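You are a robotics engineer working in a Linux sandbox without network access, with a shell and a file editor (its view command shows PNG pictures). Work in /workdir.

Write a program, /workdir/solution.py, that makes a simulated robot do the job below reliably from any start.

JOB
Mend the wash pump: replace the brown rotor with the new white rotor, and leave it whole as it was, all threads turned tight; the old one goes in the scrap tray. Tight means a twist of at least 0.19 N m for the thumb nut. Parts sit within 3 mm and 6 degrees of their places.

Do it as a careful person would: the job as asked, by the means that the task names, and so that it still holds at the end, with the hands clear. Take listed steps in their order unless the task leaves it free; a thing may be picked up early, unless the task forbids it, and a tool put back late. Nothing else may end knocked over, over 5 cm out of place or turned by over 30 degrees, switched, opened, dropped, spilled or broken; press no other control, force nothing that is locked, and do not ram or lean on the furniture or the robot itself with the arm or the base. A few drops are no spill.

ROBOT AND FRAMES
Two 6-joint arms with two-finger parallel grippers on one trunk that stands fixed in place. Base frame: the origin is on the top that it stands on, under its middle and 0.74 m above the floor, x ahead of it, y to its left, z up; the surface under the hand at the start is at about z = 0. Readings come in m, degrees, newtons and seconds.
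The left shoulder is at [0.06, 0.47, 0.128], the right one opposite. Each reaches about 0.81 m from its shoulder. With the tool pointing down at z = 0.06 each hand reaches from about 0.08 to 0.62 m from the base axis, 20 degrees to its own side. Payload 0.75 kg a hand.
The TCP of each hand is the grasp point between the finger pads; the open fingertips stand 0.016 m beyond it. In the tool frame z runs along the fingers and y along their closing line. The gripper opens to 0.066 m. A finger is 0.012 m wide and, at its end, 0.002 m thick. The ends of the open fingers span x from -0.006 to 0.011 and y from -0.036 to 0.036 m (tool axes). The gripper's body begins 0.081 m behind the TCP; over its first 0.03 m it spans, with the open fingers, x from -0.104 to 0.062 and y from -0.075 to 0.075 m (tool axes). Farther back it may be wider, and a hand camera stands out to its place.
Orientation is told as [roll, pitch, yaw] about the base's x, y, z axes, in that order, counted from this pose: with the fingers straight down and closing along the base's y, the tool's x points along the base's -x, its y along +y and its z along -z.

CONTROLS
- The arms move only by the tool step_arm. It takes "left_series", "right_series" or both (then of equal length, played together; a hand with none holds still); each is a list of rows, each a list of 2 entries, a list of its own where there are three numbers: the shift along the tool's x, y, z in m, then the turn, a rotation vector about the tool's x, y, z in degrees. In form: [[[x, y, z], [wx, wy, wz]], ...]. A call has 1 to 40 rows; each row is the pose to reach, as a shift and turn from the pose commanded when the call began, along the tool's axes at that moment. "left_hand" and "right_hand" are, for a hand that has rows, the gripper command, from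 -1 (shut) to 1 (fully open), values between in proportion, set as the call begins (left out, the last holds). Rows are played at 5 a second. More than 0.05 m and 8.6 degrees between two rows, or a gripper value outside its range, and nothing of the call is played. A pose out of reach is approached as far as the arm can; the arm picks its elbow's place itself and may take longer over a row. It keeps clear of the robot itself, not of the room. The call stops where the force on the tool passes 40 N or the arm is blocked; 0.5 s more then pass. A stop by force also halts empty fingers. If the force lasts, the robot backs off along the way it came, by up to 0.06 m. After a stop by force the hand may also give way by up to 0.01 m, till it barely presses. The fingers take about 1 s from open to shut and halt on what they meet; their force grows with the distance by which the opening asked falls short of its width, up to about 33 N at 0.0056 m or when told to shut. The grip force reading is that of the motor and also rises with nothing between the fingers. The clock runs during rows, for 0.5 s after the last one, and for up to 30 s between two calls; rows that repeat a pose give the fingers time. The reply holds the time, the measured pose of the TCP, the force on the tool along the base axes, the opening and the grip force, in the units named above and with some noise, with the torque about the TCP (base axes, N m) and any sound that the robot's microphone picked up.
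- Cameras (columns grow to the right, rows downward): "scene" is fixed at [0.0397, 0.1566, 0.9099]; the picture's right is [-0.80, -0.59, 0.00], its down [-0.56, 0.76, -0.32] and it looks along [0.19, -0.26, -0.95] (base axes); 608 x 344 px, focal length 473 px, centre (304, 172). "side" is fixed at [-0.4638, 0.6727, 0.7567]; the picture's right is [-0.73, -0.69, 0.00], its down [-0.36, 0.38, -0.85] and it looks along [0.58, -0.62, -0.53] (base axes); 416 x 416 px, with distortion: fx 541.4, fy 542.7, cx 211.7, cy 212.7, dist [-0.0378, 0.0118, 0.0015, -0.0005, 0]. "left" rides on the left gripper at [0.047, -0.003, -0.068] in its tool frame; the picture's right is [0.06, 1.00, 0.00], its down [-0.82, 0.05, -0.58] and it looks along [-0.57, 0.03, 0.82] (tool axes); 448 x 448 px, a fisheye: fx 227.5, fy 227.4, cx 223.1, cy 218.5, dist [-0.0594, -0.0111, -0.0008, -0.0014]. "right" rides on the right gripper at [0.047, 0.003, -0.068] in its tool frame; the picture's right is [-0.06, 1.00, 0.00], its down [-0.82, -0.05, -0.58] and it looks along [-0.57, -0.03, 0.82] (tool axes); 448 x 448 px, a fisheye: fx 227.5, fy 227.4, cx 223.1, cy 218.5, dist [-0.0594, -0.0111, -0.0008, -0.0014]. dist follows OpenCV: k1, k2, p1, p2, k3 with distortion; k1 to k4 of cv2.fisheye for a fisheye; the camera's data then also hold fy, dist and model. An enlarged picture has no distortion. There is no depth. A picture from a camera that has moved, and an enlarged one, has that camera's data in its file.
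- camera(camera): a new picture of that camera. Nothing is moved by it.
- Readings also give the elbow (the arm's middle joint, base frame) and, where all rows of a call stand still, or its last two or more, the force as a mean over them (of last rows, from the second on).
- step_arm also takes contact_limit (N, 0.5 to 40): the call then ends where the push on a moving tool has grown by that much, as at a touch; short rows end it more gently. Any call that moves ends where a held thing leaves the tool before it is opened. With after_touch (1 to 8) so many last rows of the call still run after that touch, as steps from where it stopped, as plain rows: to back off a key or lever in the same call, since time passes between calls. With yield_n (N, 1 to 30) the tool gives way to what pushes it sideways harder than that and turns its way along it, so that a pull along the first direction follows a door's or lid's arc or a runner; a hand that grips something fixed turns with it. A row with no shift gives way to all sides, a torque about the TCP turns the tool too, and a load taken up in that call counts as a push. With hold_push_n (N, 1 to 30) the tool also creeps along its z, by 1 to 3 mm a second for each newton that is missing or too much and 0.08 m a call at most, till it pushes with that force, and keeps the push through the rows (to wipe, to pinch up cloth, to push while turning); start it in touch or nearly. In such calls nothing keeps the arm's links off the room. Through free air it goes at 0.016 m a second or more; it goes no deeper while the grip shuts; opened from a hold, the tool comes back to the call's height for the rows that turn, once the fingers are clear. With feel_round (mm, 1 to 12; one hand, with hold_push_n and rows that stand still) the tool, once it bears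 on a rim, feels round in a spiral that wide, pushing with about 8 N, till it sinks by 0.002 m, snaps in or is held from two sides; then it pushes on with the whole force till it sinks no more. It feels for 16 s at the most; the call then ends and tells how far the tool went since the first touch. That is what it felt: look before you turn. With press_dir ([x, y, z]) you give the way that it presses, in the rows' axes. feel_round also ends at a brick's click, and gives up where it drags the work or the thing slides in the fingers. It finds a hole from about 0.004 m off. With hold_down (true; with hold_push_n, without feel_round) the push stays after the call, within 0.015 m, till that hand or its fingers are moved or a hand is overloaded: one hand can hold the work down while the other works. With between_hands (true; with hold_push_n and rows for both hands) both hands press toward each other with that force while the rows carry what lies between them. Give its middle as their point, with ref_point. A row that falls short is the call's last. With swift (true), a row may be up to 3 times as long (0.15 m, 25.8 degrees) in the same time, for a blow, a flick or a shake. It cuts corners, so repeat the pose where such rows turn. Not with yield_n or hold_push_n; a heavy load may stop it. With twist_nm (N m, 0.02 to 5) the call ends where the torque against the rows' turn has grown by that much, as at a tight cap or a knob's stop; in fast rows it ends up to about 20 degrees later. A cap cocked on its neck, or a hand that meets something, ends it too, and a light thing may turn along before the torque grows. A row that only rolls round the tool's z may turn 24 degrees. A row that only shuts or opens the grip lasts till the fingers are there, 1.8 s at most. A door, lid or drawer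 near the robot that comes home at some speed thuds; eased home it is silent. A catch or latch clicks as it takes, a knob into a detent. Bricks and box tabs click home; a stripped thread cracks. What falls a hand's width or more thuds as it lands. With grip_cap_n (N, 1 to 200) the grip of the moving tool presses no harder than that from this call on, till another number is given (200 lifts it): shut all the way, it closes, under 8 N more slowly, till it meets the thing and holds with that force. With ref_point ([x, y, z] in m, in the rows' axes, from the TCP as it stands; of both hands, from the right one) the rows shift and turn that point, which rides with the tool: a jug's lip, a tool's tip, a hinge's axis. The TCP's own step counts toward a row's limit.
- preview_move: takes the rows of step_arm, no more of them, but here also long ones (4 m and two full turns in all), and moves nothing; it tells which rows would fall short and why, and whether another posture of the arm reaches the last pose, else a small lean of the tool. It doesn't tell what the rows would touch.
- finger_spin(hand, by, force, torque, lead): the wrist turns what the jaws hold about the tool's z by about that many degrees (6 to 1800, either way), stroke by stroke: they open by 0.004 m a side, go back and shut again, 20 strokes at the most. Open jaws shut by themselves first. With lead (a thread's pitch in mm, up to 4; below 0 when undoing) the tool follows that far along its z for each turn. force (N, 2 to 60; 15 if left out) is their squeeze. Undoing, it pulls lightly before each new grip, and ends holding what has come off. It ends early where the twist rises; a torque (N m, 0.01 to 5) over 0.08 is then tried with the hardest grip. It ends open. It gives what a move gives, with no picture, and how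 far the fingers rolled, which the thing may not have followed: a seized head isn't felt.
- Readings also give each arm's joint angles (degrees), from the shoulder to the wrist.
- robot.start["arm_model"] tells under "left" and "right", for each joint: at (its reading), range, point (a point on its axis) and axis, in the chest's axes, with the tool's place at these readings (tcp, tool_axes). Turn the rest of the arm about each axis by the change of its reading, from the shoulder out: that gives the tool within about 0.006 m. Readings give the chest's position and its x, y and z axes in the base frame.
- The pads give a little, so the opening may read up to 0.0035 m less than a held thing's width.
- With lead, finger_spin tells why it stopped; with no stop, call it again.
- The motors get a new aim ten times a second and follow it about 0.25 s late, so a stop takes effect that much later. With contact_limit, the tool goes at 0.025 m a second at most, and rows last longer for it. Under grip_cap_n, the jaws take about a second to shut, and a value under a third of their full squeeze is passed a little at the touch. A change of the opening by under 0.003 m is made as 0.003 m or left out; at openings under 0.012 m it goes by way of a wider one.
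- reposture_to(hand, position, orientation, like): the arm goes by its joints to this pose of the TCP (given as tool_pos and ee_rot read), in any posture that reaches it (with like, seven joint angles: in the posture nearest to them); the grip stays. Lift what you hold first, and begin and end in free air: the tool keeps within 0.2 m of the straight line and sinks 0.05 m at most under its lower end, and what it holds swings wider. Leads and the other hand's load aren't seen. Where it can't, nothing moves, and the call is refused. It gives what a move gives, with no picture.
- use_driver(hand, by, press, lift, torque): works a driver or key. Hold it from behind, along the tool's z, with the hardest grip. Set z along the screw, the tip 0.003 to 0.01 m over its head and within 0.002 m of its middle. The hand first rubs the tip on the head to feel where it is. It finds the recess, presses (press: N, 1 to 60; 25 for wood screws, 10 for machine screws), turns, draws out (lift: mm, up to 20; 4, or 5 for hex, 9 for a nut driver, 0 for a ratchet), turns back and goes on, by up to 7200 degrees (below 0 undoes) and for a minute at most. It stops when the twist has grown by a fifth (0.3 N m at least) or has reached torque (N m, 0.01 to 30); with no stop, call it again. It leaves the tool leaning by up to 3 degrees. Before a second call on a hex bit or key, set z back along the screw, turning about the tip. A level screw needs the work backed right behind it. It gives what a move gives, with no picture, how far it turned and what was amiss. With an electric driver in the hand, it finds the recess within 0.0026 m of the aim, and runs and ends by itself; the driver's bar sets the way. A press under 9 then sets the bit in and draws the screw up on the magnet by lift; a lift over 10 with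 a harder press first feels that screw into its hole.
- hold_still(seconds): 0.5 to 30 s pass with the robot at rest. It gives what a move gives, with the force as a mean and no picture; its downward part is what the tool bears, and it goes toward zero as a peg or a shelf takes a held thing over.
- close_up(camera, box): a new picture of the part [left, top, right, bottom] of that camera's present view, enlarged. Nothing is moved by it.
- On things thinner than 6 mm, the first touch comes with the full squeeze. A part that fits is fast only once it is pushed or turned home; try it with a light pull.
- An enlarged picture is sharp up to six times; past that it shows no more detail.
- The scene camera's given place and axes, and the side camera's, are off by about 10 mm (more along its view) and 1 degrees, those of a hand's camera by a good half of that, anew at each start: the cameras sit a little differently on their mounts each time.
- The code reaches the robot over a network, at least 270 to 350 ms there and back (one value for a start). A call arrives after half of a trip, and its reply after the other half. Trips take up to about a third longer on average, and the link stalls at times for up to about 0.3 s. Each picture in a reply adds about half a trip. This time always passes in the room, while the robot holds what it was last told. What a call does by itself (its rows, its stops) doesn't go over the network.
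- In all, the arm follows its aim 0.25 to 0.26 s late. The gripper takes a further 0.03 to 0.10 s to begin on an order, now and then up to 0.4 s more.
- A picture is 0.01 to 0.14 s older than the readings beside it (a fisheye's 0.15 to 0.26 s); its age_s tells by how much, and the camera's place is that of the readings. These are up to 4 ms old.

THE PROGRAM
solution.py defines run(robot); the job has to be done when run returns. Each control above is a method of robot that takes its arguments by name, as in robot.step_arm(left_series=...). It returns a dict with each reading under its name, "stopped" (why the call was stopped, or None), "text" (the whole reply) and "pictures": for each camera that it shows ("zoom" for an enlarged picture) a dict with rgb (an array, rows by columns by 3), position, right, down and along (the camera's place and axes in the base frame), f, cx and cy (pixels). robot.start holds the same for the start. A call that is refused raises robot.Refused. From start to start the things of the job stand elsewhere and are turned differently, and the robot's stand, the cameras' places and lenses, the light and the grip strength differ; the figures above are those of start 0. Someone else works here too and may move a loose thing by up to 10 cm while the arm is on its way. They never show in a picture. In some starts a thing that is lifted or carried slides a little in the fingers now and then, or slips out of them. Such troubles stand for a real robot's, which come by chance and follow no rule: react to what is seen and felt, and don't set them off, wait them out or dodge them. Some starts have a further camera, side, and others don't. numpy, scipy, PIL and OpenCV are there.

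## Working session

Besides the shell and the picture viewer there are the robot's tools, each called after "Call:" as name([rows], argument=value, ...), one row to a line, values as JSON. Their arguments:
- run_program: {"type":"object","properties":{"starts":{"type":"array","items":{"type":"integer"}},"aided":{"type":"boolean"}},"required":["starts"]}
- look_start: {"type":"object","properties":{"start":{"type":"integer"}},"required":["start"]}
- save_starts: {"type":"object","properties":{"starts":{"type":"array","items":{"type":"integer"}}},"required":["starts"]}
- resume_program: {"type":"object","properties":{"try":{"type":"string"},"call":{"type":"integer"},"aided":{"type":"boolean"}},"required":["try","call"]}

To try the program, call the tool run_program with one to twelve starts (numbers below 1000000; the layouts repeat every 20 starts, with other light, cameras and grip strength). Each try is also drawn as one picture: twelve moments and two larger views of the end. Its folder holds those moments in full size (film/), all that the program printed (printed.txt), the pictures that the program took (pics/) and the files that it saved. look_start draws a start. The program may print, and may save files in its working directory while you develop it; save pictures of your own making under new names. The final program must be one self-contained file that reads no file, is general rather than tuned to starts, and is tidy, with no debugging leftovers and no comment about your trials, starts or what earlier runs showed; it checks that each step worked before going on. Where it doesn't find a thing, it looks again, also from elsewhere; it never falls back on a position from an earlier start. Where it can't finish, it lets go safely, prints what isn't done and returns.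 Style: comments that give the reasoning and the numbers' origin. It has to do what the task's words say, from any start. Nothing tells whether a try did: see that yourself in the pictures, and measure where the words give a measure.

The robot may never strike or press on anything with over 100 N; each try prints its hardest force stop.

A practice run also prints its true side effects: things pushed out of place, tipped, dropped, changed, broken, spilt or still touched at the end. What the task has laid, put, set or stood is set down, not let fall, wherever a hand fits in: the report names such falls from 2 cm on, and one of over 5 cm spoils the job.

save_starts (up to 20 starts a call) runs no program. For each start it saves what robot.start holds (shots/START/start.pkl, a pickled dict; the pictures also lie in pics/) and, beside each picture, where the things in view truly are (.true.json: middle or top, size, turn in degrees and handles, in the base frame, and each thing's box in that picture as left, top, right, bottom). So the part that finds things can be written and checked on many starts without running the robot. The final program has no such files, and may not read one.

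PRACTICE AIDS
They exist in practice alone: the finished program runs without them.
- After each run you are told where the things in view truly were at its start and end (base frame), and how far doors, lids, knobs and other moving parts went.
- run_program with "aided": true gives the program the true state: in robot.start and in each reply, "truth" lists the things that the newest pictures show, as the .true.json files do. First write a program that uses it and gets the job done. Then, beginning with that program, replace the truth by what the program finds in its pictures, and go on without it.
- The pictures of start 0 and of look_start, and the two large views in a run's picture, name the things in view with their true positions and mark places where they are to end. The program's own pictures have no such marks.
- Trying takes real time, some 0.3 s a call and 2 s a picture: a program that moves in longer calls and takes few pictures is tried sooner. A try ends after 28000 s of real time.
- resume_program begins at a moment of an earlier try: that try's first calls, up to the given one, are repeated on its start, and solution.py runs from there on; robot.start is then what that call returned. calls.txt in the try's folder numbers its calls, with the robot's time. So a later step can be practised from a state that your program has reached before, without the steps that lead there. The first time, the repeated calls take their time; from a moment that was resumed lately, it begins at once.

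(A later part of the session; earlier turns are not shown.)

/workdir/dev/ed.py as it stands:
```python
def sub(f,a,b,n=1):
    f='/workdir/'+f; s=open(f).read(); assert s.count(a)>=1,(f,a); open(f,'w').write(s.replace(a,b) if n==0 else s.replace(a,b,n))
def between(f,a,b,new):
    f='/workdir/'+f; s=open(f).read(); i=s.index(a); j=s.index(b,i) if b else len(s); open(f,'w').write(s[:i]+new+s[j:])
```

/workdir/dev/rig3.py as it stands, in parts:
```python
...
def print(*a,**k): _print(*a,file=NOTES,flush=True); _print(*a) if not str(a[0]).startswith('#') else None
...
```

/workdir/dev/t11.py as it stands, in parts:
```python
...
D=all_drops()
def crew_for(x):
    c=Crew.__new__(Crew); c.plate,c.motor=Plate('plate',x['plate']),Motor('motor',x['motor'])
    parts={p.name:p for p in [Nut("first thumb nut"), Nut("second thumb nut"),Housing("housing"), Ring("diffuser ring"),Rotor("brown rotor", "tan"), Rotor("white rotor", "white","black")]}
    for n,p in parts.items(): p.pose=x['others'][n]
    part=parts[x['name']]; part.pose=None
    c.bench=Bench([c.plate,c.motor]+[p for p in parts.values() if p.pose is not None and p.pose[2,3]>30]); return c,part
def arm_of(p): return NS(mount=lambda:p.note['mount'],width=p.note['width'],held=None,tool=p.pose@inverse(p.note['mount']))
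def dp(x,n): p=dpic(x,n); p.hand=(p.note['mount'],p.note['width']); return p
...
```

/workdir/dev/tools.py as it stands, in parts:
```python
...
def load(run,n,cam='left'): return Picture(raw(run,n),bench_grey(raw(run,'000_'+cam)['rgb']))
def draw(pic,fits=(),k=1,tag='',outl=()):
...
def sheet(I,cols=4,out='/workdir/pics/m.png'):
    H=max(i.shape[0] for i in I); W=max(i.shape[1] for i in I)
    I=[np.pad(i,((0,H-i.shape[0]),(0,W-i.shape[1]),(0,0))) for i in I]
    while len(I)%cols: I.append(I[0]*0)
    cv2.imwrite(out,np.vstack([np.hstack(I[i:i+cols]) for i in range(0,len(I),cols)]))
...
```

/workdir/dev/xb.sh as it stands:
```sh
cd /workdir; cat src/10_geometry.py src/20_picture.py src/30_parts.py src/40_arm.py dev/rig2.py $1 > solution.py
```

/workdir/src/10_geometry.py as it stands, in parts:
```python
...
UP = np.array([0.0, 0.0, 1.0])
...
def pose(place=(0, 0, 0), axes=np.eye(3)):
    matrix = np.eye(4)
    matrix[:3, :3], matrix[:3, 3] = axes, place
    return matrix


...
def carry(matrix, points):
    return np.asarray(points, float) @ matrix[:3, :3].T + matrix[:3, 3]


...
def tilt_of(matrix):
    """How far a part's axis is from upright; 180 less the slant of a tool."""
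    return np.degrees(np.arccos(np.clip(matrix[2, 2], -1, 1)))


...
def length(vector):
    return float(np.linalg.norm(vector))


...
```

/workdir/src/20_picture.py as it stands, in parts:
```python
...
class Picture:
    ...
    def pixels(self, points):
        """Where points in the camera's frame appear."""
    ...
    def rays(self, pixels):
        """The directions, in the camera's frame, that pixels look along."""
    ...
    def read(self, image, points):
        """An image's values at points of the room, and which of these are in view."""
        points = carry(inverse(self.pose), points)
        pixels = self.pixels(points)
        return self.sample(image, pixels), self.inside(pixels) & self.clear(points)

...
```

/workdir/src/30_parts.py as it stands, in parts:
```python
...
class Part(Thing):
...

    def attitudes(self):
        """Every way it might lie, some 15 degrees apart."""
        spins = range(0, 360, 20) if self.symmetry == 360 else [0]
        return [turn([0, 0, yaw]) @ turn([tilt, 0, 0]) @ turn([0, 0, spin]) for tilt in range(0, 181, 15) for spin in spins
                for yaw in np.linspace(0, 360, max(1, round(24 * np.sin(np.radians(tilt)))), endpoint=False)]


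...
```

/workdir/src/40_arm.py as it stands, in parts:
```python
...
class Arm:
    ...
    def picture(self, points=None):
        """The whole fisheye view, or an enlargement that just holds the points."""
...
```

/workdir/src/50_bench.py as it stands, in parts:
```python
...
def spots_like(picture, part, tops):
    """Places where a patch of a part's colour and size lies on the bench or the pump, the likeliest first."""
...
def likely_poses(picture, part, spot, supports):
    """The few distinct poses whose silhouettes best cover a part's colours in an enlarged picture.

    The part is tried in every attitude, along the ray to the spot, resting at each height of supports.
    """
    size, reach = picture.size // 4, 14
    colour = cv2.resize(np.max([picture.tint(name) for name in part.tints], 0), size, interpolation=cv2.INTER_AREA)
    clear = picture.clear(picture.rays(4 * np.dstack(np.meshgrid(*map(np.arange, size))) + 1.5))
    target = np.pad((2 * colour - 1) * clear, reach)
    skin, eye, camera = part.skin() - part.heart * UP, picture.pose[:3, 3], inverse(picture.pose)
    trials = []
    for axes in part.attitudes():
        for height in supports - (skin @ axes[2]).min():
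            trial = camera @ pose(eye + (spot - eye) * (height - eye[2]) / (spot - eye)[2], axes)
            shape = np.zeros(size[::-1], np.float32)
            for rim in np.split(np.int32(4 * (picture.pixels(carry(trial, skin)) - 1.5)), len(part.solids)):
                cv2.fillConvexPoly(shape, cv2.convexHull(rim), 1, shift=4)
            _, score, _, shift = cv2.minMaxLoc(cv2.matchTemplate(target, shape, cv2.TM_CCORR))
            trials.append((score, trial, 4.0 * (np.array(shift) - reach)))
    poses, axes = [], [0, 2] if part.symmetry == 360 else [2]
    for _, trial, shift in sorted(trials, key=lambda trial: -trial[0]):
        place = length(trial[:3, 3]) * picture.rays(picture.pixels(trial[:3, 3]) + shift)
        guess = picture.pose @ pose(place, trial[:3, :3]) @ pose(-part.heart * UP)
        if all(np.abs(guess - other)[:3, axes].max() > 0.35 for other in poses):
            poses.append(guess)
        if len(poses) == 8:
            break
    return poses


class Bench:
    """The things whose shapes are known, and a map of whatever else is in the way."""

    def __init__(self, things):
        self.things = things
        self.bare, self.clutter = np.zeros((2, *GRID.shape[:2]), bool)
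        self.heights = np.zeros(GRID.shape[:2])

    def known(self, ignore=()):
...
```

```bash
cd /workdir && for f in dev/track.py dev/tt.py dev/lf.py dev/vf.py dev/t10.py dev/base.py; do echo "=== $f"; cat $f; done; ls runs/017_start0 | head -30
```

```text
=== dev/track.py
exec(open('/workdir/dev/tools.py').read())
LOG=getlog(sys.argv[1]); last={}
for n,(name,k,r) in enumerate(LOG):
    t=r.get('truth')
    if not t: continue
    T=t['things'] if isinstance(t,dict) else t; cnt={}
    for x in T:
        if 'centre' not in x: continue
        c=1000*np.array(x['centre']); key=x['name']
        prev=last.setdefault(key,[])
        if not any(np.linalg.norm(c-p)<3 for p in prev[-2 if key=='thumb nut' else -1:]):
            prev.append(c)
            if n: print(n,r.get('clock'),key,c,x['yaw'],x['tilt'],'| tool',1000*np.array(r.get('left_tool_pos',[0,0,0])))
=== dev/tt.py
# tt.py RUNDIR a b names... : truth per call
exec(open('/workdir/dev/tools.py').read())
LOG=getlog(sys.argv[1]); a,b=int(sys.argv[2]),int(sys.argv[3]); names=sys.argv[4:]
for n in range(a,min(b,len(LOG))):
    name,k,r=LOG[n]; t=r.get('truth')
    if 'left_tool_pos' not in r: continue
    T=(t['things'] if isinstance(t,dict) else t) if t else []
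    side='right' if 'right_series' in k else 'left'
    print(n,name[:5],len(k.get(side+'_series',[])),f"{r['clock']:.0f}",1000*np.array(r[side+'_tool_pos']),r[side+'_ee_rot'][2],'w',round(1000*r[side+'_width'],1),'g',r[side+'_grip_force'],'F',r[side+'_contact_force'],'Tz',r[side+'_torque'][2],'|',
      ' '.join(f"{x['name'][-5:]}{np.rint(1000*np.array(x['centre'])).astype(int)} y{x['yaw']:.0f} t{x['tilt']}" for x in T if any(m in x['name'] for m in names) and x.get('centre',[0,0,0])[2]>0.03), 'STOP' if r.get('stopped') else '')
=== dev/lf.py
# list fits
exec(open('/workdir/dev/tools.py').read())
LOG=getlog(sys.argv[1]); a,b=int(sys.argv[2]),int(sys.argv[3])
for n in range(a,min(b,len(LOG))):
    note=LOG[n][2].get('note')
    if note:
        for f in sorted(note['fits'],key=lambda f:-f['share'])[:1]:
            if len(sys.argv)>4 and sys.argv[4] not in f['name']: continue
            print(n,note['side'][0],f['name'][:16].ljust(16),'H' if f['held'] else ' ',f"{f['share']:.2f} {len(f['rows']):3d}",six(inverse(f['plate'])@f['pose']),'  d',gap(f['pose'],f['guess']))
=== dev/vf.py
# vf.py RUNDIR COLS SIZE n...  : pictures with their fits
exec(open('/workdir/dev/tools.py').read())
from types import SimpleNamespace as NS
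LOG=getlog(sys.argv[1]); cols=int(sys.argv[2]); size=int(sys.argv[3]); I=[]
for n in sys.argv[4:]:
    n=int(n); note=LOG[n][2].get('note')
    p=logpic(LOG,n,note['side'] if note else 'scene'); fits=[NS(**f) for f in note['fits']] if note else []
    fits=sorted(fits,key=lambda f:-f.share)[:1]
    I.append(draw(p,fits,k=size/max(p.size),tag=f'{n} '+' '.join(f'{f.name[:12]} {f.share:.2f}' for f in fits)))
sheet(I,cols)
=== dev/t10.py
exec(open('/workdir/dev/tools.py').read())
import time
for s in range(20):
    st=pickle.load(open(f'/workdir/shots/{s}/start.pkl','rb')); d=st['pictures']['scene']; p=Picture(d,bench_grey(d['rgb']))
    t=json.load(open(glob.glob(f'/workdir/shots/{s}/pics/*scene.true.json')[0])); T={x['name']:x for x in (t['things'] if isinstance(t,dict) else t)}
    t0=time.time(); L=find_leaflet(p); dt=time.time()-t0
    tr=upright(1000*np.array(T['leaflet']['centre'])*[1,1,0],T['leaflet']['yaw']+90)@pose((-96.5,0,0)) if 'leaflet' in T else np.eye(4)
    leaf=Leaflet('l',L); sp=spots_like(p,Rotor('w','white')); sp=sp[~Bench([leaf]).hides(sp,p.pose[:3,3])] if len(sp) else sp
    w=1000*np.array(T['white rotor']['centre']) if 'white rotor' in T else np.zeros(3)
    print(s,None if L is None else six(inverse(tr)@L)[[0,1,5]],round(dt,1),len(sp),np.linalg.norm(sp[:,:2]-w[:2],axis=1)[:6])
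=== dev/base.py
import numpy as np, cv2, pickle, time
from scipy.spatial.transform import Rotation as Rot
R0=np.diag([-1.,1.,-1.])
def rpy2R(r): return Rot.from_euler('xyz',r,degrees=True).as_matrix()@R0
def R2rpy(R): return Rot.from_matrix(R@R0).as_euler('xyz',degrees=True)
def rv(R): return Rot.from_matrix(R).as_rotvec(degrees=True)
def exprv(v): return Rot.from_rotvec(v,degrees=True).as_matrix()
np.set_printoptions(precision=4,suppress=True,linewidth=200)
LOG=[]
def dump():
    pickle.dump(LOG,open('log.pkl','wb'))
class Rec:
    def __init__(s,robot):
        s.r=robot; s.last=robot.start; LOG.append(('start',{},robot.start))
    def call(s,name,**k):
        r=getattr(s.r,name)(**k); LOG.append((name,k,r))
        if 'left_tool_pos' in r: s.last=r
        return r
class Arm:
    def __init__(s,rec,h):
        s.rec=rec; s.h=h; s.cp,s.cR=s.pose()
    def pose(s):
        r=s.rec.last; return np.array(r[s.h+'_tool_pos']),rpy2R(r[s.h+'_ee_rot'])
    def get(s,k): return s.rec.last[s.h+'_'+k]
    def show(s,tag=''):
        p,R=s.pose(); r=s.rec.last
        print(tag,'t',r['clock'],'p',p*1000,'rpy',R2rpy(R).round(1),'cmd-meas',((s.cp-p)*1000).round(1),rv(s.cR@R.T).round(1),'F',s.get('contact_force'),'T',s.get('torque'),'w',s.get('width'),s.get('grip_force'),'stop',r['stopped'])
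    def cmd(s,p,R=None,grip=None,step=0.03,astep=8,hold=0,**kw):
        p=np.array(p,float); R=s.cR if R is None else R
        d=s.cR.T@(p-s.cp); w=rv(s.cR.T@R)
        n=int(max(1,np.ceil(np.linalg.norm(d)/step),np.ceil(np.linalg.norm(w)/astep)))
        rows=[[(d*i/n).tolist(),(w*i/n).tolist()] for i in list(range(1,n+1))+[n]*hold]
        k={s.h+'_series':rows}; k.update(kw)
        if grip is not None: k[s.h+'_hand']=grip
        r=s.rec.call('step_arm',**k); s.cp,s.cR=p,R
        if r['stopped']:
            s.cp,s.cR=s.pose()
            if 'contact_limit' not in kw: s.show(); dump(); raise SystemExit
        return r
def proj(pic,P):
    P=np.atleast_2d(P)-pic['position']
    X=np.stack([P@pic['right'],P@pic['down'],P@pic['along']],1)
    if pic.get('model')=='fisheye':
        r=np.hypot(X[:,0],X[:,1])+1e-12; th=np.arctan2(r,X[:,2]); k=pic['dist']
        td=th*(1+k[0]*th**2+k[1]*th**4+k[2]*th**6+k[3]*th**8)
        x=X[:,:2]*(td/r)[:,None]
    else: x=X[:,:2]/X[:,2:]
    return x*[pic['f'],pic.get('fy',pic['f'])]+[pic['cx'],pic['cy']]
class Cam:
    def __init__(s,arm):
        s.arm=arm; st=arm.rec.r.start; s.pic=st['pictures'][arm.h]; p,R=arm.pose()
        s.t=R.T@(s.pic['position']-p); s.R=R.T@np.stack([s.pic[k] for k in('right','down','along')],1)
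    def now(s):
        p,R=s.arm.pose(); d=dict(s.pic); d['position']=p+R@s.t; C=R@s.R
        d['right'],d['down'],d['along']=C.T; return d
    def zoom(s,c,rad):
        d=s.now(); u=proj(d,c)[0]; h=d['f']*rad/np.linalg.norm(c-d['position'])
        b=[int(np.clip(v,0,447)) for v in (u[0]-h,u[1]-h,u[0]+h,u[1]+h)]
        return s.arm.rec.call('close_up',camera=s.arm.h,box=b)
calls.txt
drops.pkl
film
film.png
log.pkl
notes.txt
pics
printed.txt
snaps.pkl
solution.py
```

```bash
cd /workdir && cat runs/016_start5/printed.txt | tail -20; python - <<'E'
import pickle,numpy as np
st=pickle.load(open('shots/0/start.pkl','rb'))
for s in('left','right'):
    m=st['arm_model'][s]; print(np.array(m['range']).tolist()); print(np.round(m['axis'],2).tolist()); print(np.round(m['point'],3).tolist()); print(m['at'])
E
ls pics | head -30
```

```text
the left arm was stopped: stopped in row 8 (left hand): the held thing left the tool; the commanded pose is now the measured one; trying again
the fingers have lost the first thumb nut; trying again
the first thumb nut is nowhere to be seen; trying again
the first thumb nut is nowhere to be seen; trying again
Stopped, since the first thumb nut is nowhere to be seen. Not done: screw on the first thumb nut, screw on the second thumb nut, check that the first thumb nut is tight, take the hands away.
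real 2184 cpu 80
[[-175.0, 175.0], [-104.0, 70.0], [0.0, 0.0], [2.0, 178.0], [-175.0, 175.0], [-105.0, 126.0], [-175.0, 175.0]]
[[0.0, 0.0, -1.0], [0.78, 0.63, 0.0], [0.0, 0.0, 0.0], [0.78, 0.63, 0.0], [-0.63, 0.77, -0.06], [0.78, 0.63, -0.0], [0.01, -0.02, 1.0]]
[[0.06, 0.47, -0.048], [0.06, 0.47, 0.0], [0.06, 0.47, 0.0], [0.132, 0.381, 0.284], [0.258, 0.227, 0.296], [0.322, 0.149, 0.303], [0.32, 0.151, 0.198]]
[50.82, 10.75, 0.0, 75.64, 0.06, 94.87, 50.53]
[[-175.0, 175.0], [-104.0, 70.0], [0.0, 0.0], [2.0, 178.0], [-175.0, 175.0], [-105.0, 126.0], [-175.0, 175.0]]
[[0.0, 0.0, 1.0], [-0.87, 0.5, 0.0], [0.0, 0.0, 0.0], [-0.87, 0.5, 0.0], [0.48, 0.84, 0.27], [-0.87, 0.5, 0.0], [-0.01, -0.02, -1.0]]
[[0.06, -0.47, -0.048], [0.06, -0.47, 0.0], [0.06, -0.47, 0.0], [0.127, -0.354, 0.275], [0.222, -0.186, 0.328], [0.27, -0.102, 0.355], [0.269, -0.104, 0.25]]
[60.22, 14.81, 0.0, 59.71, 0.13, 106.66, 59.72]
m.png
m1.png
m2.png
scenes0.png
scenes1.png
z.png
```

View /workdir/runs/016_start0/film.png

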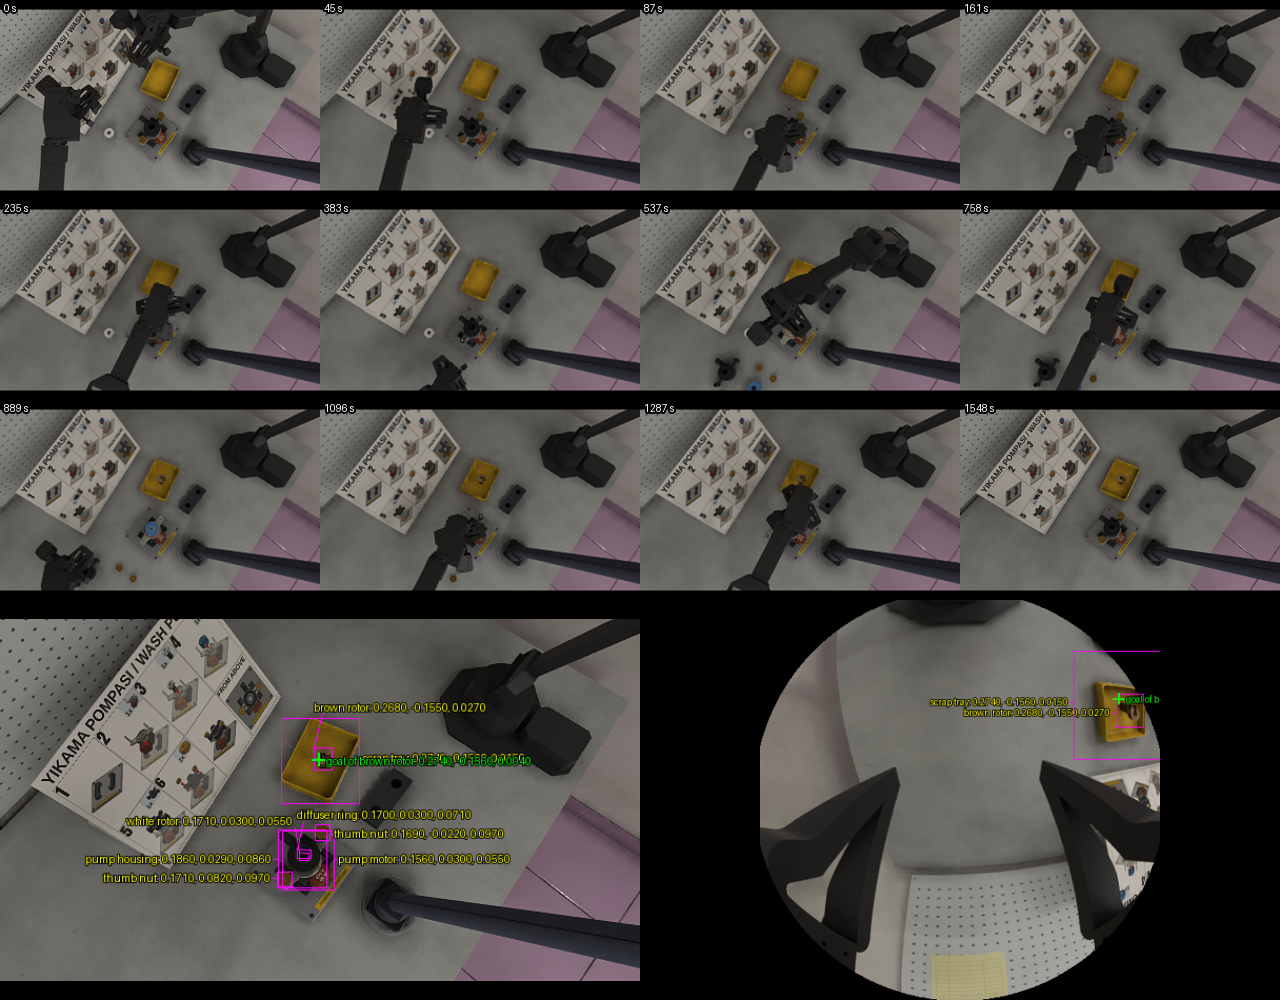

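```bash
cd /workdir && python - <<'E'
exec(open('dev/ed.py').read())
between('src/50_bench.py','    poses, axes = [], [0, 2] if part.symmetry == 360 else [2]','class Bench:','''    poses = []
    for _, trial, shift in sorted(trials, key=lambda trial: -trial[0]):
        place = length(trial[:3, 3]) * picture.rays(picture.pixels(trial[:3, 3]) + shift)
        poses.append(picture.pose @ pose(place, trial[:3, :3]) @ pose(-part.heart * UP))
    # From above, a part on either end looks much like a leaning one, so those are always tried.
    on_end = [[guess for guess in poses if abs(tilt_of(guess) - tilt) < 1] for tilt in (0, 180)]
    return [guesses[k] for guesses, count in zip([poses] + on_end, (7, 4, 1)) for k in part.distinct(guesses, count)]


''')
sub('src/30_parts.py','''    def attitudes(self):''','''    def distinct(self, poses, count):
        """The numbers of the first few poses that differ by more than 20 degrees in a way that shows."""
        axes, kept = [0, 2] if self.symmetry == 360 else [2], []
        for number, candidate in enumerate(poses):
            if len(kept) < count and all(np.abs(candidate - poses[k])[:3, axes].max() > 0.35 for k in kept):
                kept.append(number)
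        return kept

    def attitudes(self):''')
E
cat > dev/t12.py <<'E'
exec(open('/workdir/dev/t11.py').read().split('def one(i)')[0])
def one(i):
    x=D[i]; c,part=crew_for(x); t=time.process_time()
    true=1000*np.array(x['last']['centre'])+(x['plate'][:3,3]-(1000*np.array(x['true_motor']['centre'])+(14,0,0)))*(1,1,0)
    tops=c.bench.tops()
    m=x['pics'][0]; S=spots_like(dp(x,m),part,tops); d=[length((s-true)[:2]) for s in S]
    z=dp(x,m+1); s=S[np.argmin(d)] if len(S) and min(d)<40 else true
    G=likely_poses(z,part,s,np.array([0.]))
    worth=lambda f:f.count*(2-1/max(f.share,0.01))*(1.15 if f.flat else 1)
    def fit(z,g,flat,reach,sl):
        f=c.fit(arm_of(z),z,part,g,[sl,sl,3]+([1,1,10] if flat else [8,8,8]),reach); f.flat=flat; return f
    fits=[fit(z,g,tilt_of(g)%179<1.01,25,6) for g in G]
    fits.sort(key=lambda f:-worth(f))
    top=[fits[k] for k in part.distinct([f.pose for f in fits],3)]
    top+=[f for f in fits if f.flat and f not in top][:2]
    z2=dp(x,x['pics'][min(1,len(x['pics'])-1)]+1)
    for f in top:
        f.second=fit(z2,f.pose,f.flat,40,5); f.total=worth(f)+worth(f.second)
    top.sort(key=lambda f:-f.total)
    out=f"{i:2d} {x['name'][:14]:14s} t{x['last']['tilt']:3d} {time.process_time()-t:4.1f}s "+' | '.join(f"t{tilt_of(f.pose):3.0f}/{tilt_of(f.second.pose):3.0f}{'f' if f.flat else ' '} {f.share:.2f}/{f.second.share:.2f} {f.total:3.0f}" for f in top[:3])+f"  d{carry(top[0].pose,(0,0,part.height/2))-true}"
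    return out,[draw(z,top[:1],k=220/z.size[0],tag=i),draw(z2,[top[0].second],k=220/z2.size[0],tag=i)]
if __name__=='__main__':
    ids=[int(a) for a in sys.argv[1:]] or range(len(D))
    R=Pool(2).map(one,ids,1)
    for o,_ in R: print(o)
    sheet([im for _,I in R for im in I],8 if len(ids)<17 else 10)
E
OMP_NUM_THREADS=1 python dev/t12.py
```

```text
 0 first thumb nu t  0  1.5s t  0/  1f 0.82/0.89 143 | t  0/  1f 0.82/0.89 143 | t180/180f 0.56/0.44  -2  d[-0.74  0.41 -0.01]
 1 second thumb n t112  1.6s t109/106  0.65/0.64  59 | t 76/ 96  0.49/0.72  30 | t108/ 95  0.50/0.41 -19  d[-0.29 -0.63 -1.49]
 2 first thumb nu t 90  1.6s t 92/ 88  0.61/0.82  87 | t 86/ 92  0.28/0.70   7 | t 93/ 86  0.32/0.54 -19  d[10.6   0.26  1.09]
 3 second thumb n t180  1.4s t180/180f 0.91/0.80 218 | t180/180f 0.91/0.80 218 | t  0/  0f 0.76/0.76 110  d[5.71 2.19 0.38]
 4 housing        t  0  6.3s t  0/  0f 0.65/0.77 246 | t  0/  0f 0.22/0.70 -47 | t 28/ 24  0.36/0.27 -166  d[ 4.99 20.21  0.34]
 5 diffuser ring  t180  1.4s t180/179f 0.99/0.99 345 | t180/179f 0.99/0.99 345 | t  0/  0f 0.80/0.80 186  d[  6.48 -10.12  -2.08]
 6 first thumb nu t  0  1.7s t  1/  1f 0.78/0.91 147 | t  8/  1  0.86/0.92 144 | t 30/  1  0.46/0.93  72  d[0.21 0.35 1.03]
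 7 second thumb n t 90  1.5s t 96/ 95  0.54/0.62  24 | t  0/  0f 0.32/0.45 -51 | t 69/ 73  0.30/0.34 -54  d[-0.14  0.07  2.39]
 8 housing        t122  5.8s t121/121  0.87/0.89 358 | t121/121  0.83/0.81 328 | t115/114  0.41/0.56 -14  d[  9.23  -3.22 -12.99]
 9 diffuser ring  t  0  1.4s t  0/  0f 0.99/1.00 309 | t  0/  0f 0.99/1.00 309 | t180/180f 0.69/0.71 143  d[ 0.39  1.28 -0.62]
10 first thumb nu t180  1.5s t180/180f 0.80/0.78 179 | t  0/  1f 0.70/0.72  87 | t 59/ 50  0.47/0.61  14  d[ 2.9   0.76 -0.25]
11 second thumb n t 90  1.7s t 54/ 57  0.63/0.54  36 | t112/111  0.58/0.60  28 | t 94/ 99  0.38/0.40 -39  d[ 8.89  0.52 -0.03]
12 housing        t  0  6.1s t  0/  0f 0.58/0.59  56 | t  0/  0f 0.58/0.59  56 | t 31/ 22  0.36/0.15 -121  d[ -7.26 -76.87   0.55]
13 diffuser ring  t  0  1.4s t  0/  0f 0.99/0.98 306 | t  0/  0f 0.99/0.98 306 | t180/180f 0.71/0.69 139  d[ 5.24  0.14 -1.31]
14 first thumb nu t180  1.7s t179/179f 0.92/0.74 205 | t179/179f 0.92/0.74 205 | t  0/  0f 0.73/0.77 106  d[6.06 1.73 0.31]
15 second thumb n t  0  1.5s t  1/  1f 0.82/0.96 163 | t  1/  1f 0.82/0.96 163 | t173/170  0.62/0.66  72  d[ 5.79 -2.03  0.84]
16 housing        t  0  6.2s t  0/  0f 0.71/0.78 278 | t  0/  0f 0.63/0.70 193 | t 28/ 33  0.35/0.36 -136  d[-5.73  8.73  0.67]
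17 diffuser ring  t180  1.4s t180/179f 0.97/0.97 298 | t180/179f 0.97/0.97 298 | t  0/  0f 0.76/0.77 150  d[ 0.7   4.12 -1.72]
18 first thumb nu t  0  1.6s t  0/  0f 0.95/0.95 189 | t168/174  0.59/0.67  68 | t 32/ 19  0.45/0.71  24  d[-0.75  0.85  0.26]
19 second thumb n t  0  1.5s t  0/  0f 0.96/0.98 198 | t164/172  0.57/0.68  67 | t179/179f 0.50/0.47  -9  d[-0.38  0.69  0.75]
20 housing        t  0  6.0s t  1/  0f 0.80/0.71 296 | t  1/  0f 0.80/0.71 296 | t  1/  0f 0.71/0.63 193  d[-3.19 16.6  -1.07]
21 diffuser ring  t  0  1.4s t  0/  0f 1.00/0.93 293 | t  0/  0f 1.00/0.93 293 | t180/180f 0.71/0.66 131  d[-1.43  0.43 -1.88]
22 first thumb nu t180  1.4s t180/180f 0.89/0.83 221 | t  0/  1f 0.77/0.72 103 | t 97/ 90  0.54/0.37 -13  d[ 0.66 -0.36 -0.74]
23 second thumb n t 90  1.5s t 89/ 92  0.80/0.62  87 | t 78/ 88  0.50/0.53   6 | t  0/  0f 0.36/0.40 -51  d[0.65 0.29 2.45]
24 housing        t  0  5.7s t  0/  0f 0.78/0.92 386 | t  0/  0f 0.78/0.92 386 | t  1/  0f 0.72/0.86 319  d[-9.01 13.98 -0.66]
25 diffuser ring  t180  1.4s t179/179f 0.95/0.97 324 | t179/179f 0.95/0.97 324 | t  0/  0f 0.76/0.77 166  d[ 0.38 -0.27 -0.06]
26 first thumb nu t180  1.6s t179/179f 0.78/0.85 193 | t  0/  0f 0.68/0.75  92 | t115/116  0.41/0.44 -34  d[ 1.43 -0.89 -0.73]
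27 second thumb n t  0  1.5s t  0/  1f 0.87/0.99 182 | t168/170  0.60/0.66  68 | t179/179f 0.56/0.48  14  d[ 1.86 -0.08 -0.12]
28 housing        t  0  6.4s t  1/  1f 0.58/0.63 117 | t  2/  0  0.60/0.63 110 | t  1/  1f 0.54/0.55  54  d[-8.06 12.23 -0.85]
29 first thumb nu t  0  1.5s t  0/  0f 0.97/0.97 198 | t168/171  0.60/0.66  66 | t 25/ 20  0.54/0.59  24  d[-0.04 -0.22  0.37]
30 second thumb n t  0  1.5s t  0/  0f 0.95/0.93 186 | t168/171  0.62/0.68  80 | t178/179f 0.51/0.47  -5  d[-0.89  0.2   1.13]
31 housing        t 90  6.1s t 90/ 90  0.82/0.74 292 | t106/104  0.39/0.40 -110 | t111/112  0.38/0.30 -128  d[  3.54   5.29 -16.34]
32 diffuser ring  t  0  1.4s t  0/  0f 0.99/1.00 312 | t  0/  0f 0.99/1.00 312 | t180/180f 0.70/0.71 145  d[ 0.02 -0.01 -0.87]
33 white rotor    t 76  1.6s t 95/ 88  0.33/0.45 -73 | t169/165  0.32/0.10 -150 | t  0/  1f 0.13/0.12 -162  d[-2.62 -3.19 -0.44]
34 first thumb nu t180  1.4s t179/179f 0.86/0.80 202 | t  0/  0f 0.77/0.68  97 | t 65/ 60  0.49/0.39 -25  d[ 0.99  0.33 -0.19]
35 second thumb n t 90  1.5s t 90/ 90  0.86/0.88 126 | t 88/ 87  0.54/0.66  39 | t138/140  0.55/0.40  -6  d[-1.49 -0.25  1.51]
36 housing        t  0  6.2s t  1/  1f 0.55/0.62  93 | t  1/  1f 0.55/0.62  93 | t153/158  0.30/0.26 -193  d[-11.48  10.5   -1.75]
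37 diffuser ring  t 90  1.7s t 89/ 90  0.74/0.85 160 | t 92/ 90  0.67/0.76 115 | t117/115  0.34/0.24 -113  d[ 0.36  0.13 -0.26]
38 first thumb nu t  0  1.8s t  0/  1f 0.68/0.96 136 | t  0/  1f 0.68/0.96 136 | t 46/ 45  0.37/0.60  -6  d[1.99 0.45 1.36]
39 second thumb n t180  1.4s t179/179f 0.86/0.85 216 | t179/179f 0.86/0.85 216 | t 12/  7  0.79/0.82 112  d[ 2.98  0.42 -0.19]
40 housing        t 90  6.8s t 90/ 90  0.75/0.88 279 | t113/ 90  0.41/0.89 110 | t 94/ 91  0.35/0.45 -102  d[ -1.93   6.1  -15.13]
41 diffuser ring  t  0  1.3s t  1/  0f 1.00/1.00 278 | t  1/  0f 1.00/1.00 278 | t179/180f 0.63/0.71 110  d[ 1.35  1.31 -0.26]
42 brown rotor    t 76  1.4s t 76/ 77  0.78/0.79 153 | t136/131  0.29/0.14 -147 | t160/165  0.21/0.15 -161  d[-0.17 -1.31  1.08]
43 white rotor    t 76  1.4s t 76/ 77  0.79/0.63 105 | t148/150  0.26/0.22 -131 | t  0/  0f 0.13/0.06 -191  d[ 3.02 -0.58 -2.94]
```

View /workdir/pics/m.png

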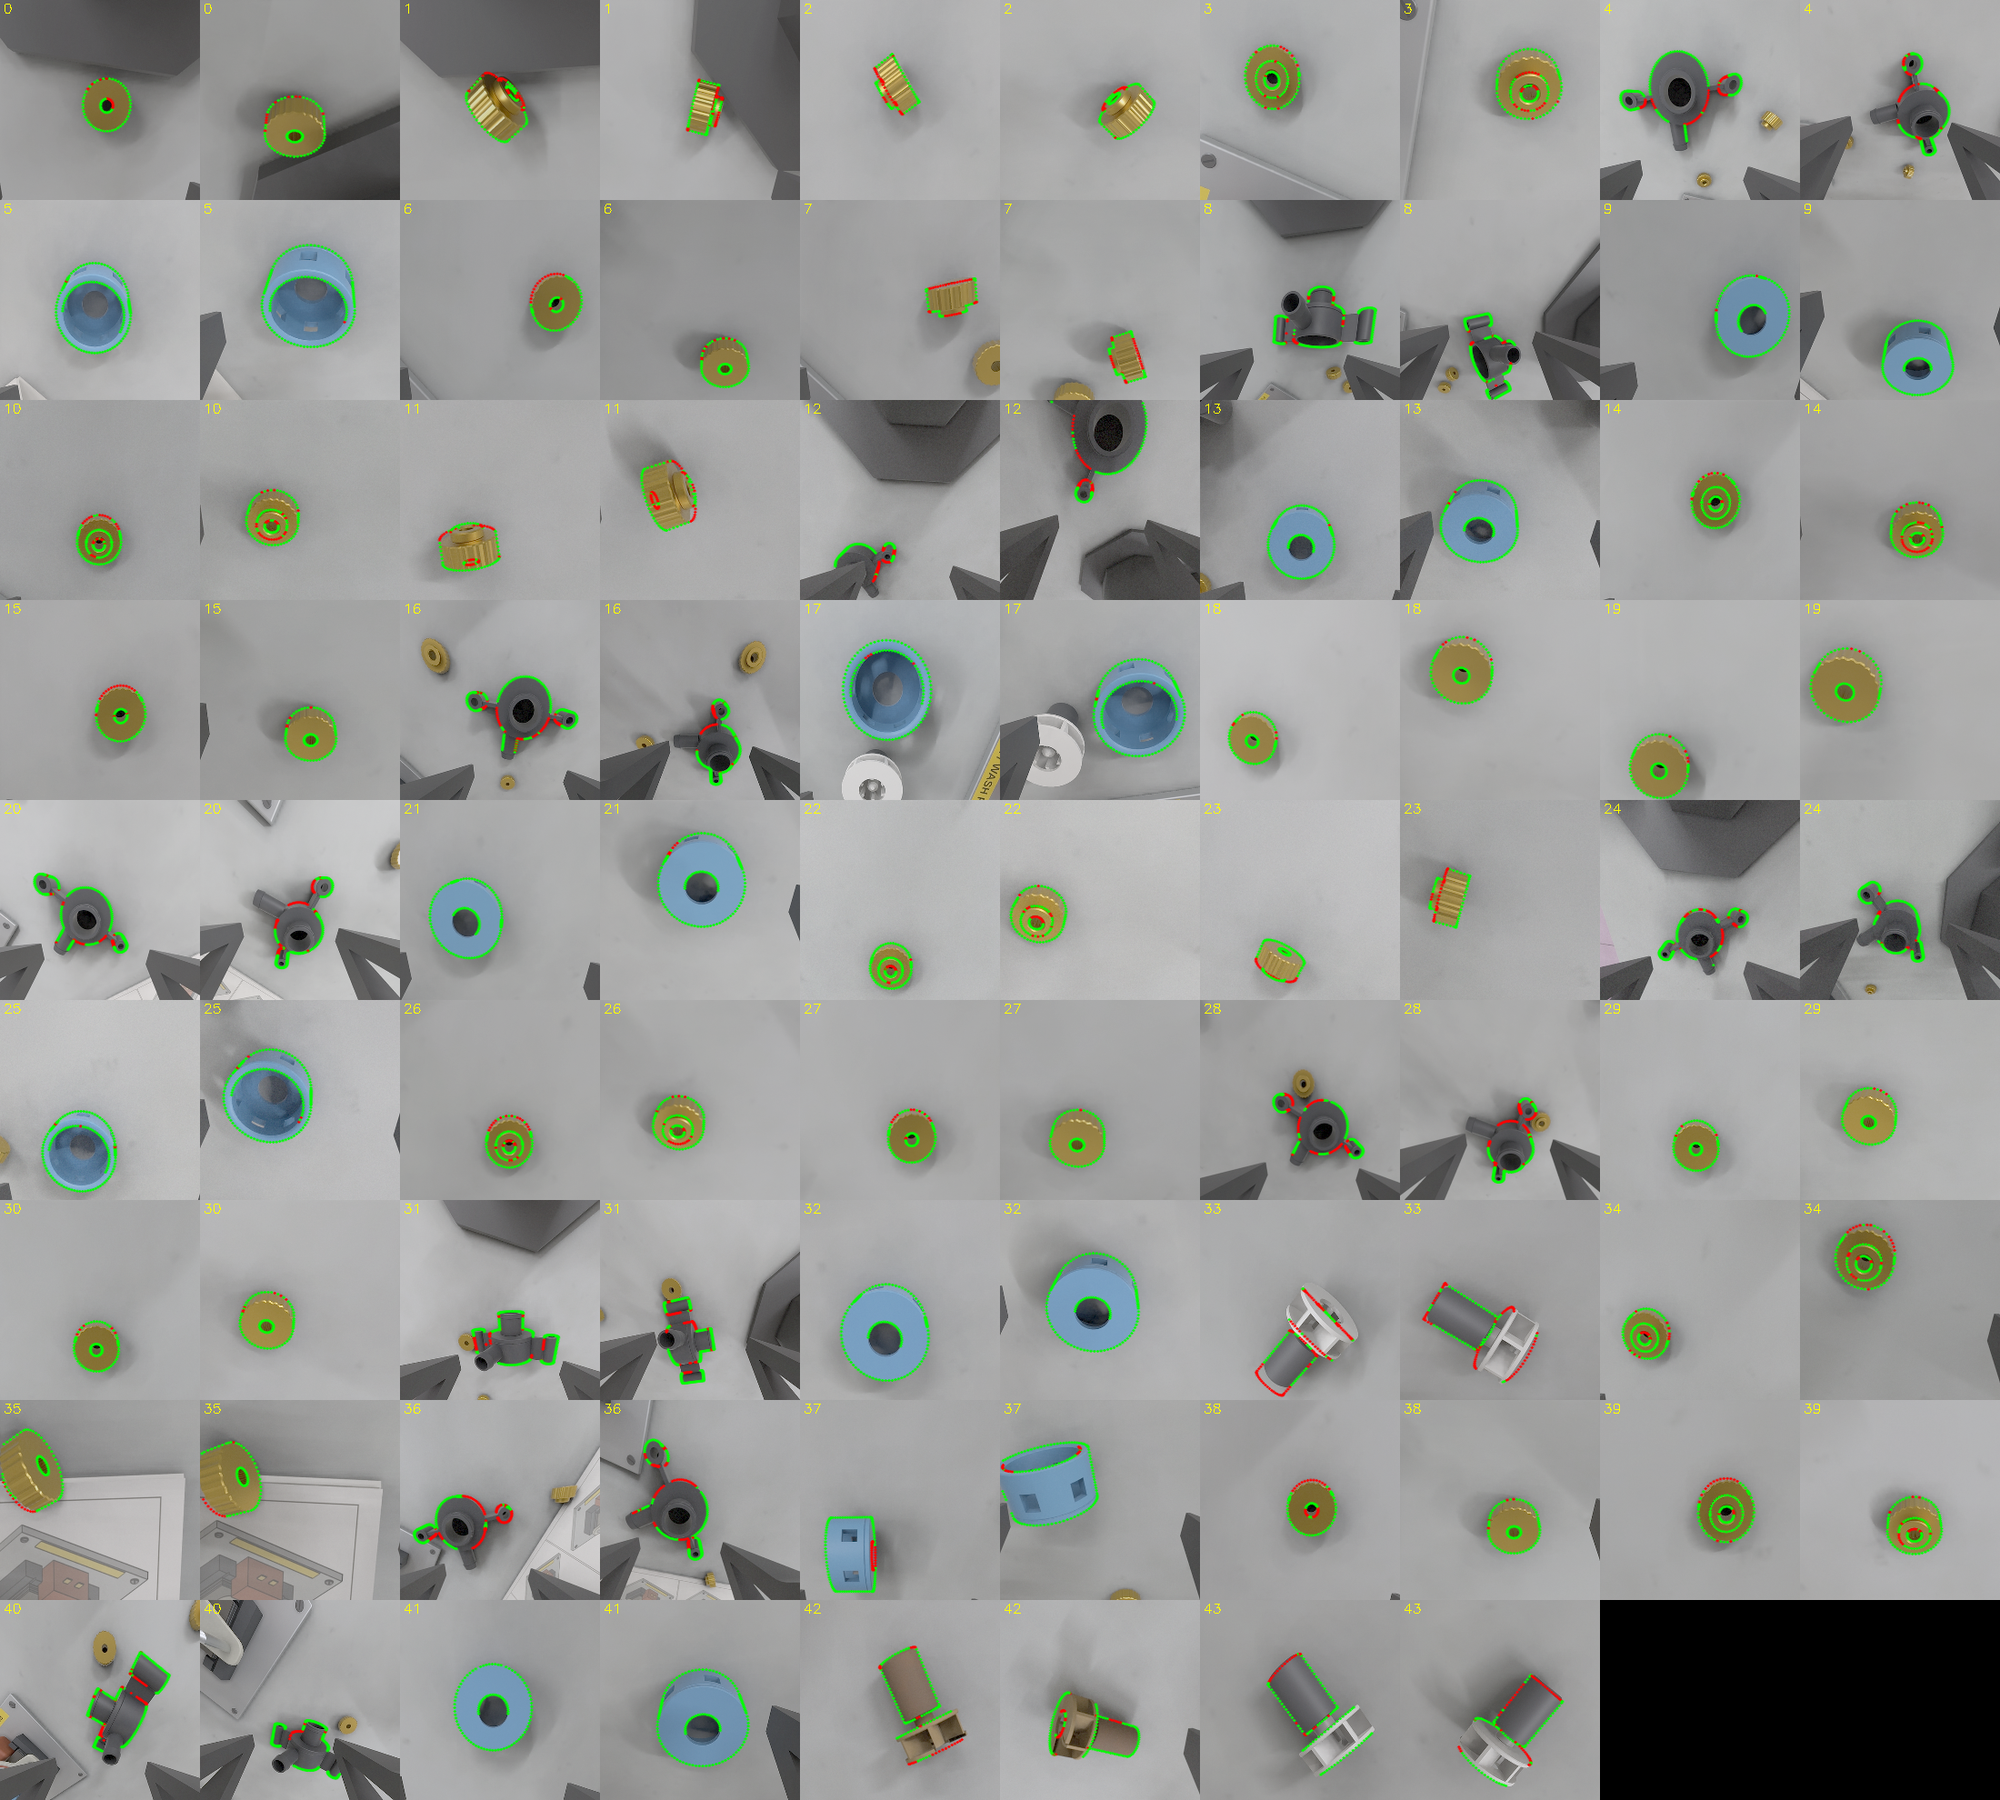

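```bash
cd /workdir && sed -i 's/k=220\/z.size\[0\]/k=K\/z.size[0]/; s/k=220\/z2.size\[0\]/k=K\/z2.size[0]/; s/^def one(i):/K=220 if len(sys.argv)<2 else 500\ndef one(i):/; s/sheet(\[im for _,I in R for im in I\],8 if len(ids)<17 else 10)/sheet([im for _,I in R for im in I],4 if len(ids)<17 else 10)/' dev/t12.py && OMP_NUM_THREADS=1 python dev/t12.py 7 11 23 33 36 28
```

```text
 7 second thumb n t 90  2.5s t 96/ 95  0.54/0.62  24 | t  0/  0f 0.32/0.45 -51 | t 69/ 73  0.30/0.34 -54  d[-0.14  0.07  2.39]
11 second thumb n t 90  2.6s t 54/ 57  0.63/0.54  36 | t112/111  0.58/0.60  28 | t 94/ 99  0.38/0.40 -39  d[ 8.89  0.52 -0.03]
23 second thumb n t 90  2.5s t 89/ 92  0.80/0.62  87 | t 78/ 88  0.50/0.53   6 | t  0/  0f 0.36/0.40 -51  d[0.65 0.29 2.45]
33 white rotor    t 76  1.6s t 95/ 88  0.33/0.45 -73 | t169/165  0.32/0.10 -150 | t  0/  1f 0.13/0.12 -162  d[-2.62 -3.19 -0.44]
36 housing        t  0  6.8s t  1/  1f 0.55/0.62  93 | t  1/  1f 0.55/0.62  93 | t153/158  0.30/0.26 -193  d[-11.48  10.5   -1.75]
28 housing        t  0  9.8s t  1/  1f 0.58/0.63 117 | t  2/  0  0.60/0.63 110 | t  1/  1f 0.54/0.55  54  d[-8.06 12.23 -0.85]
```

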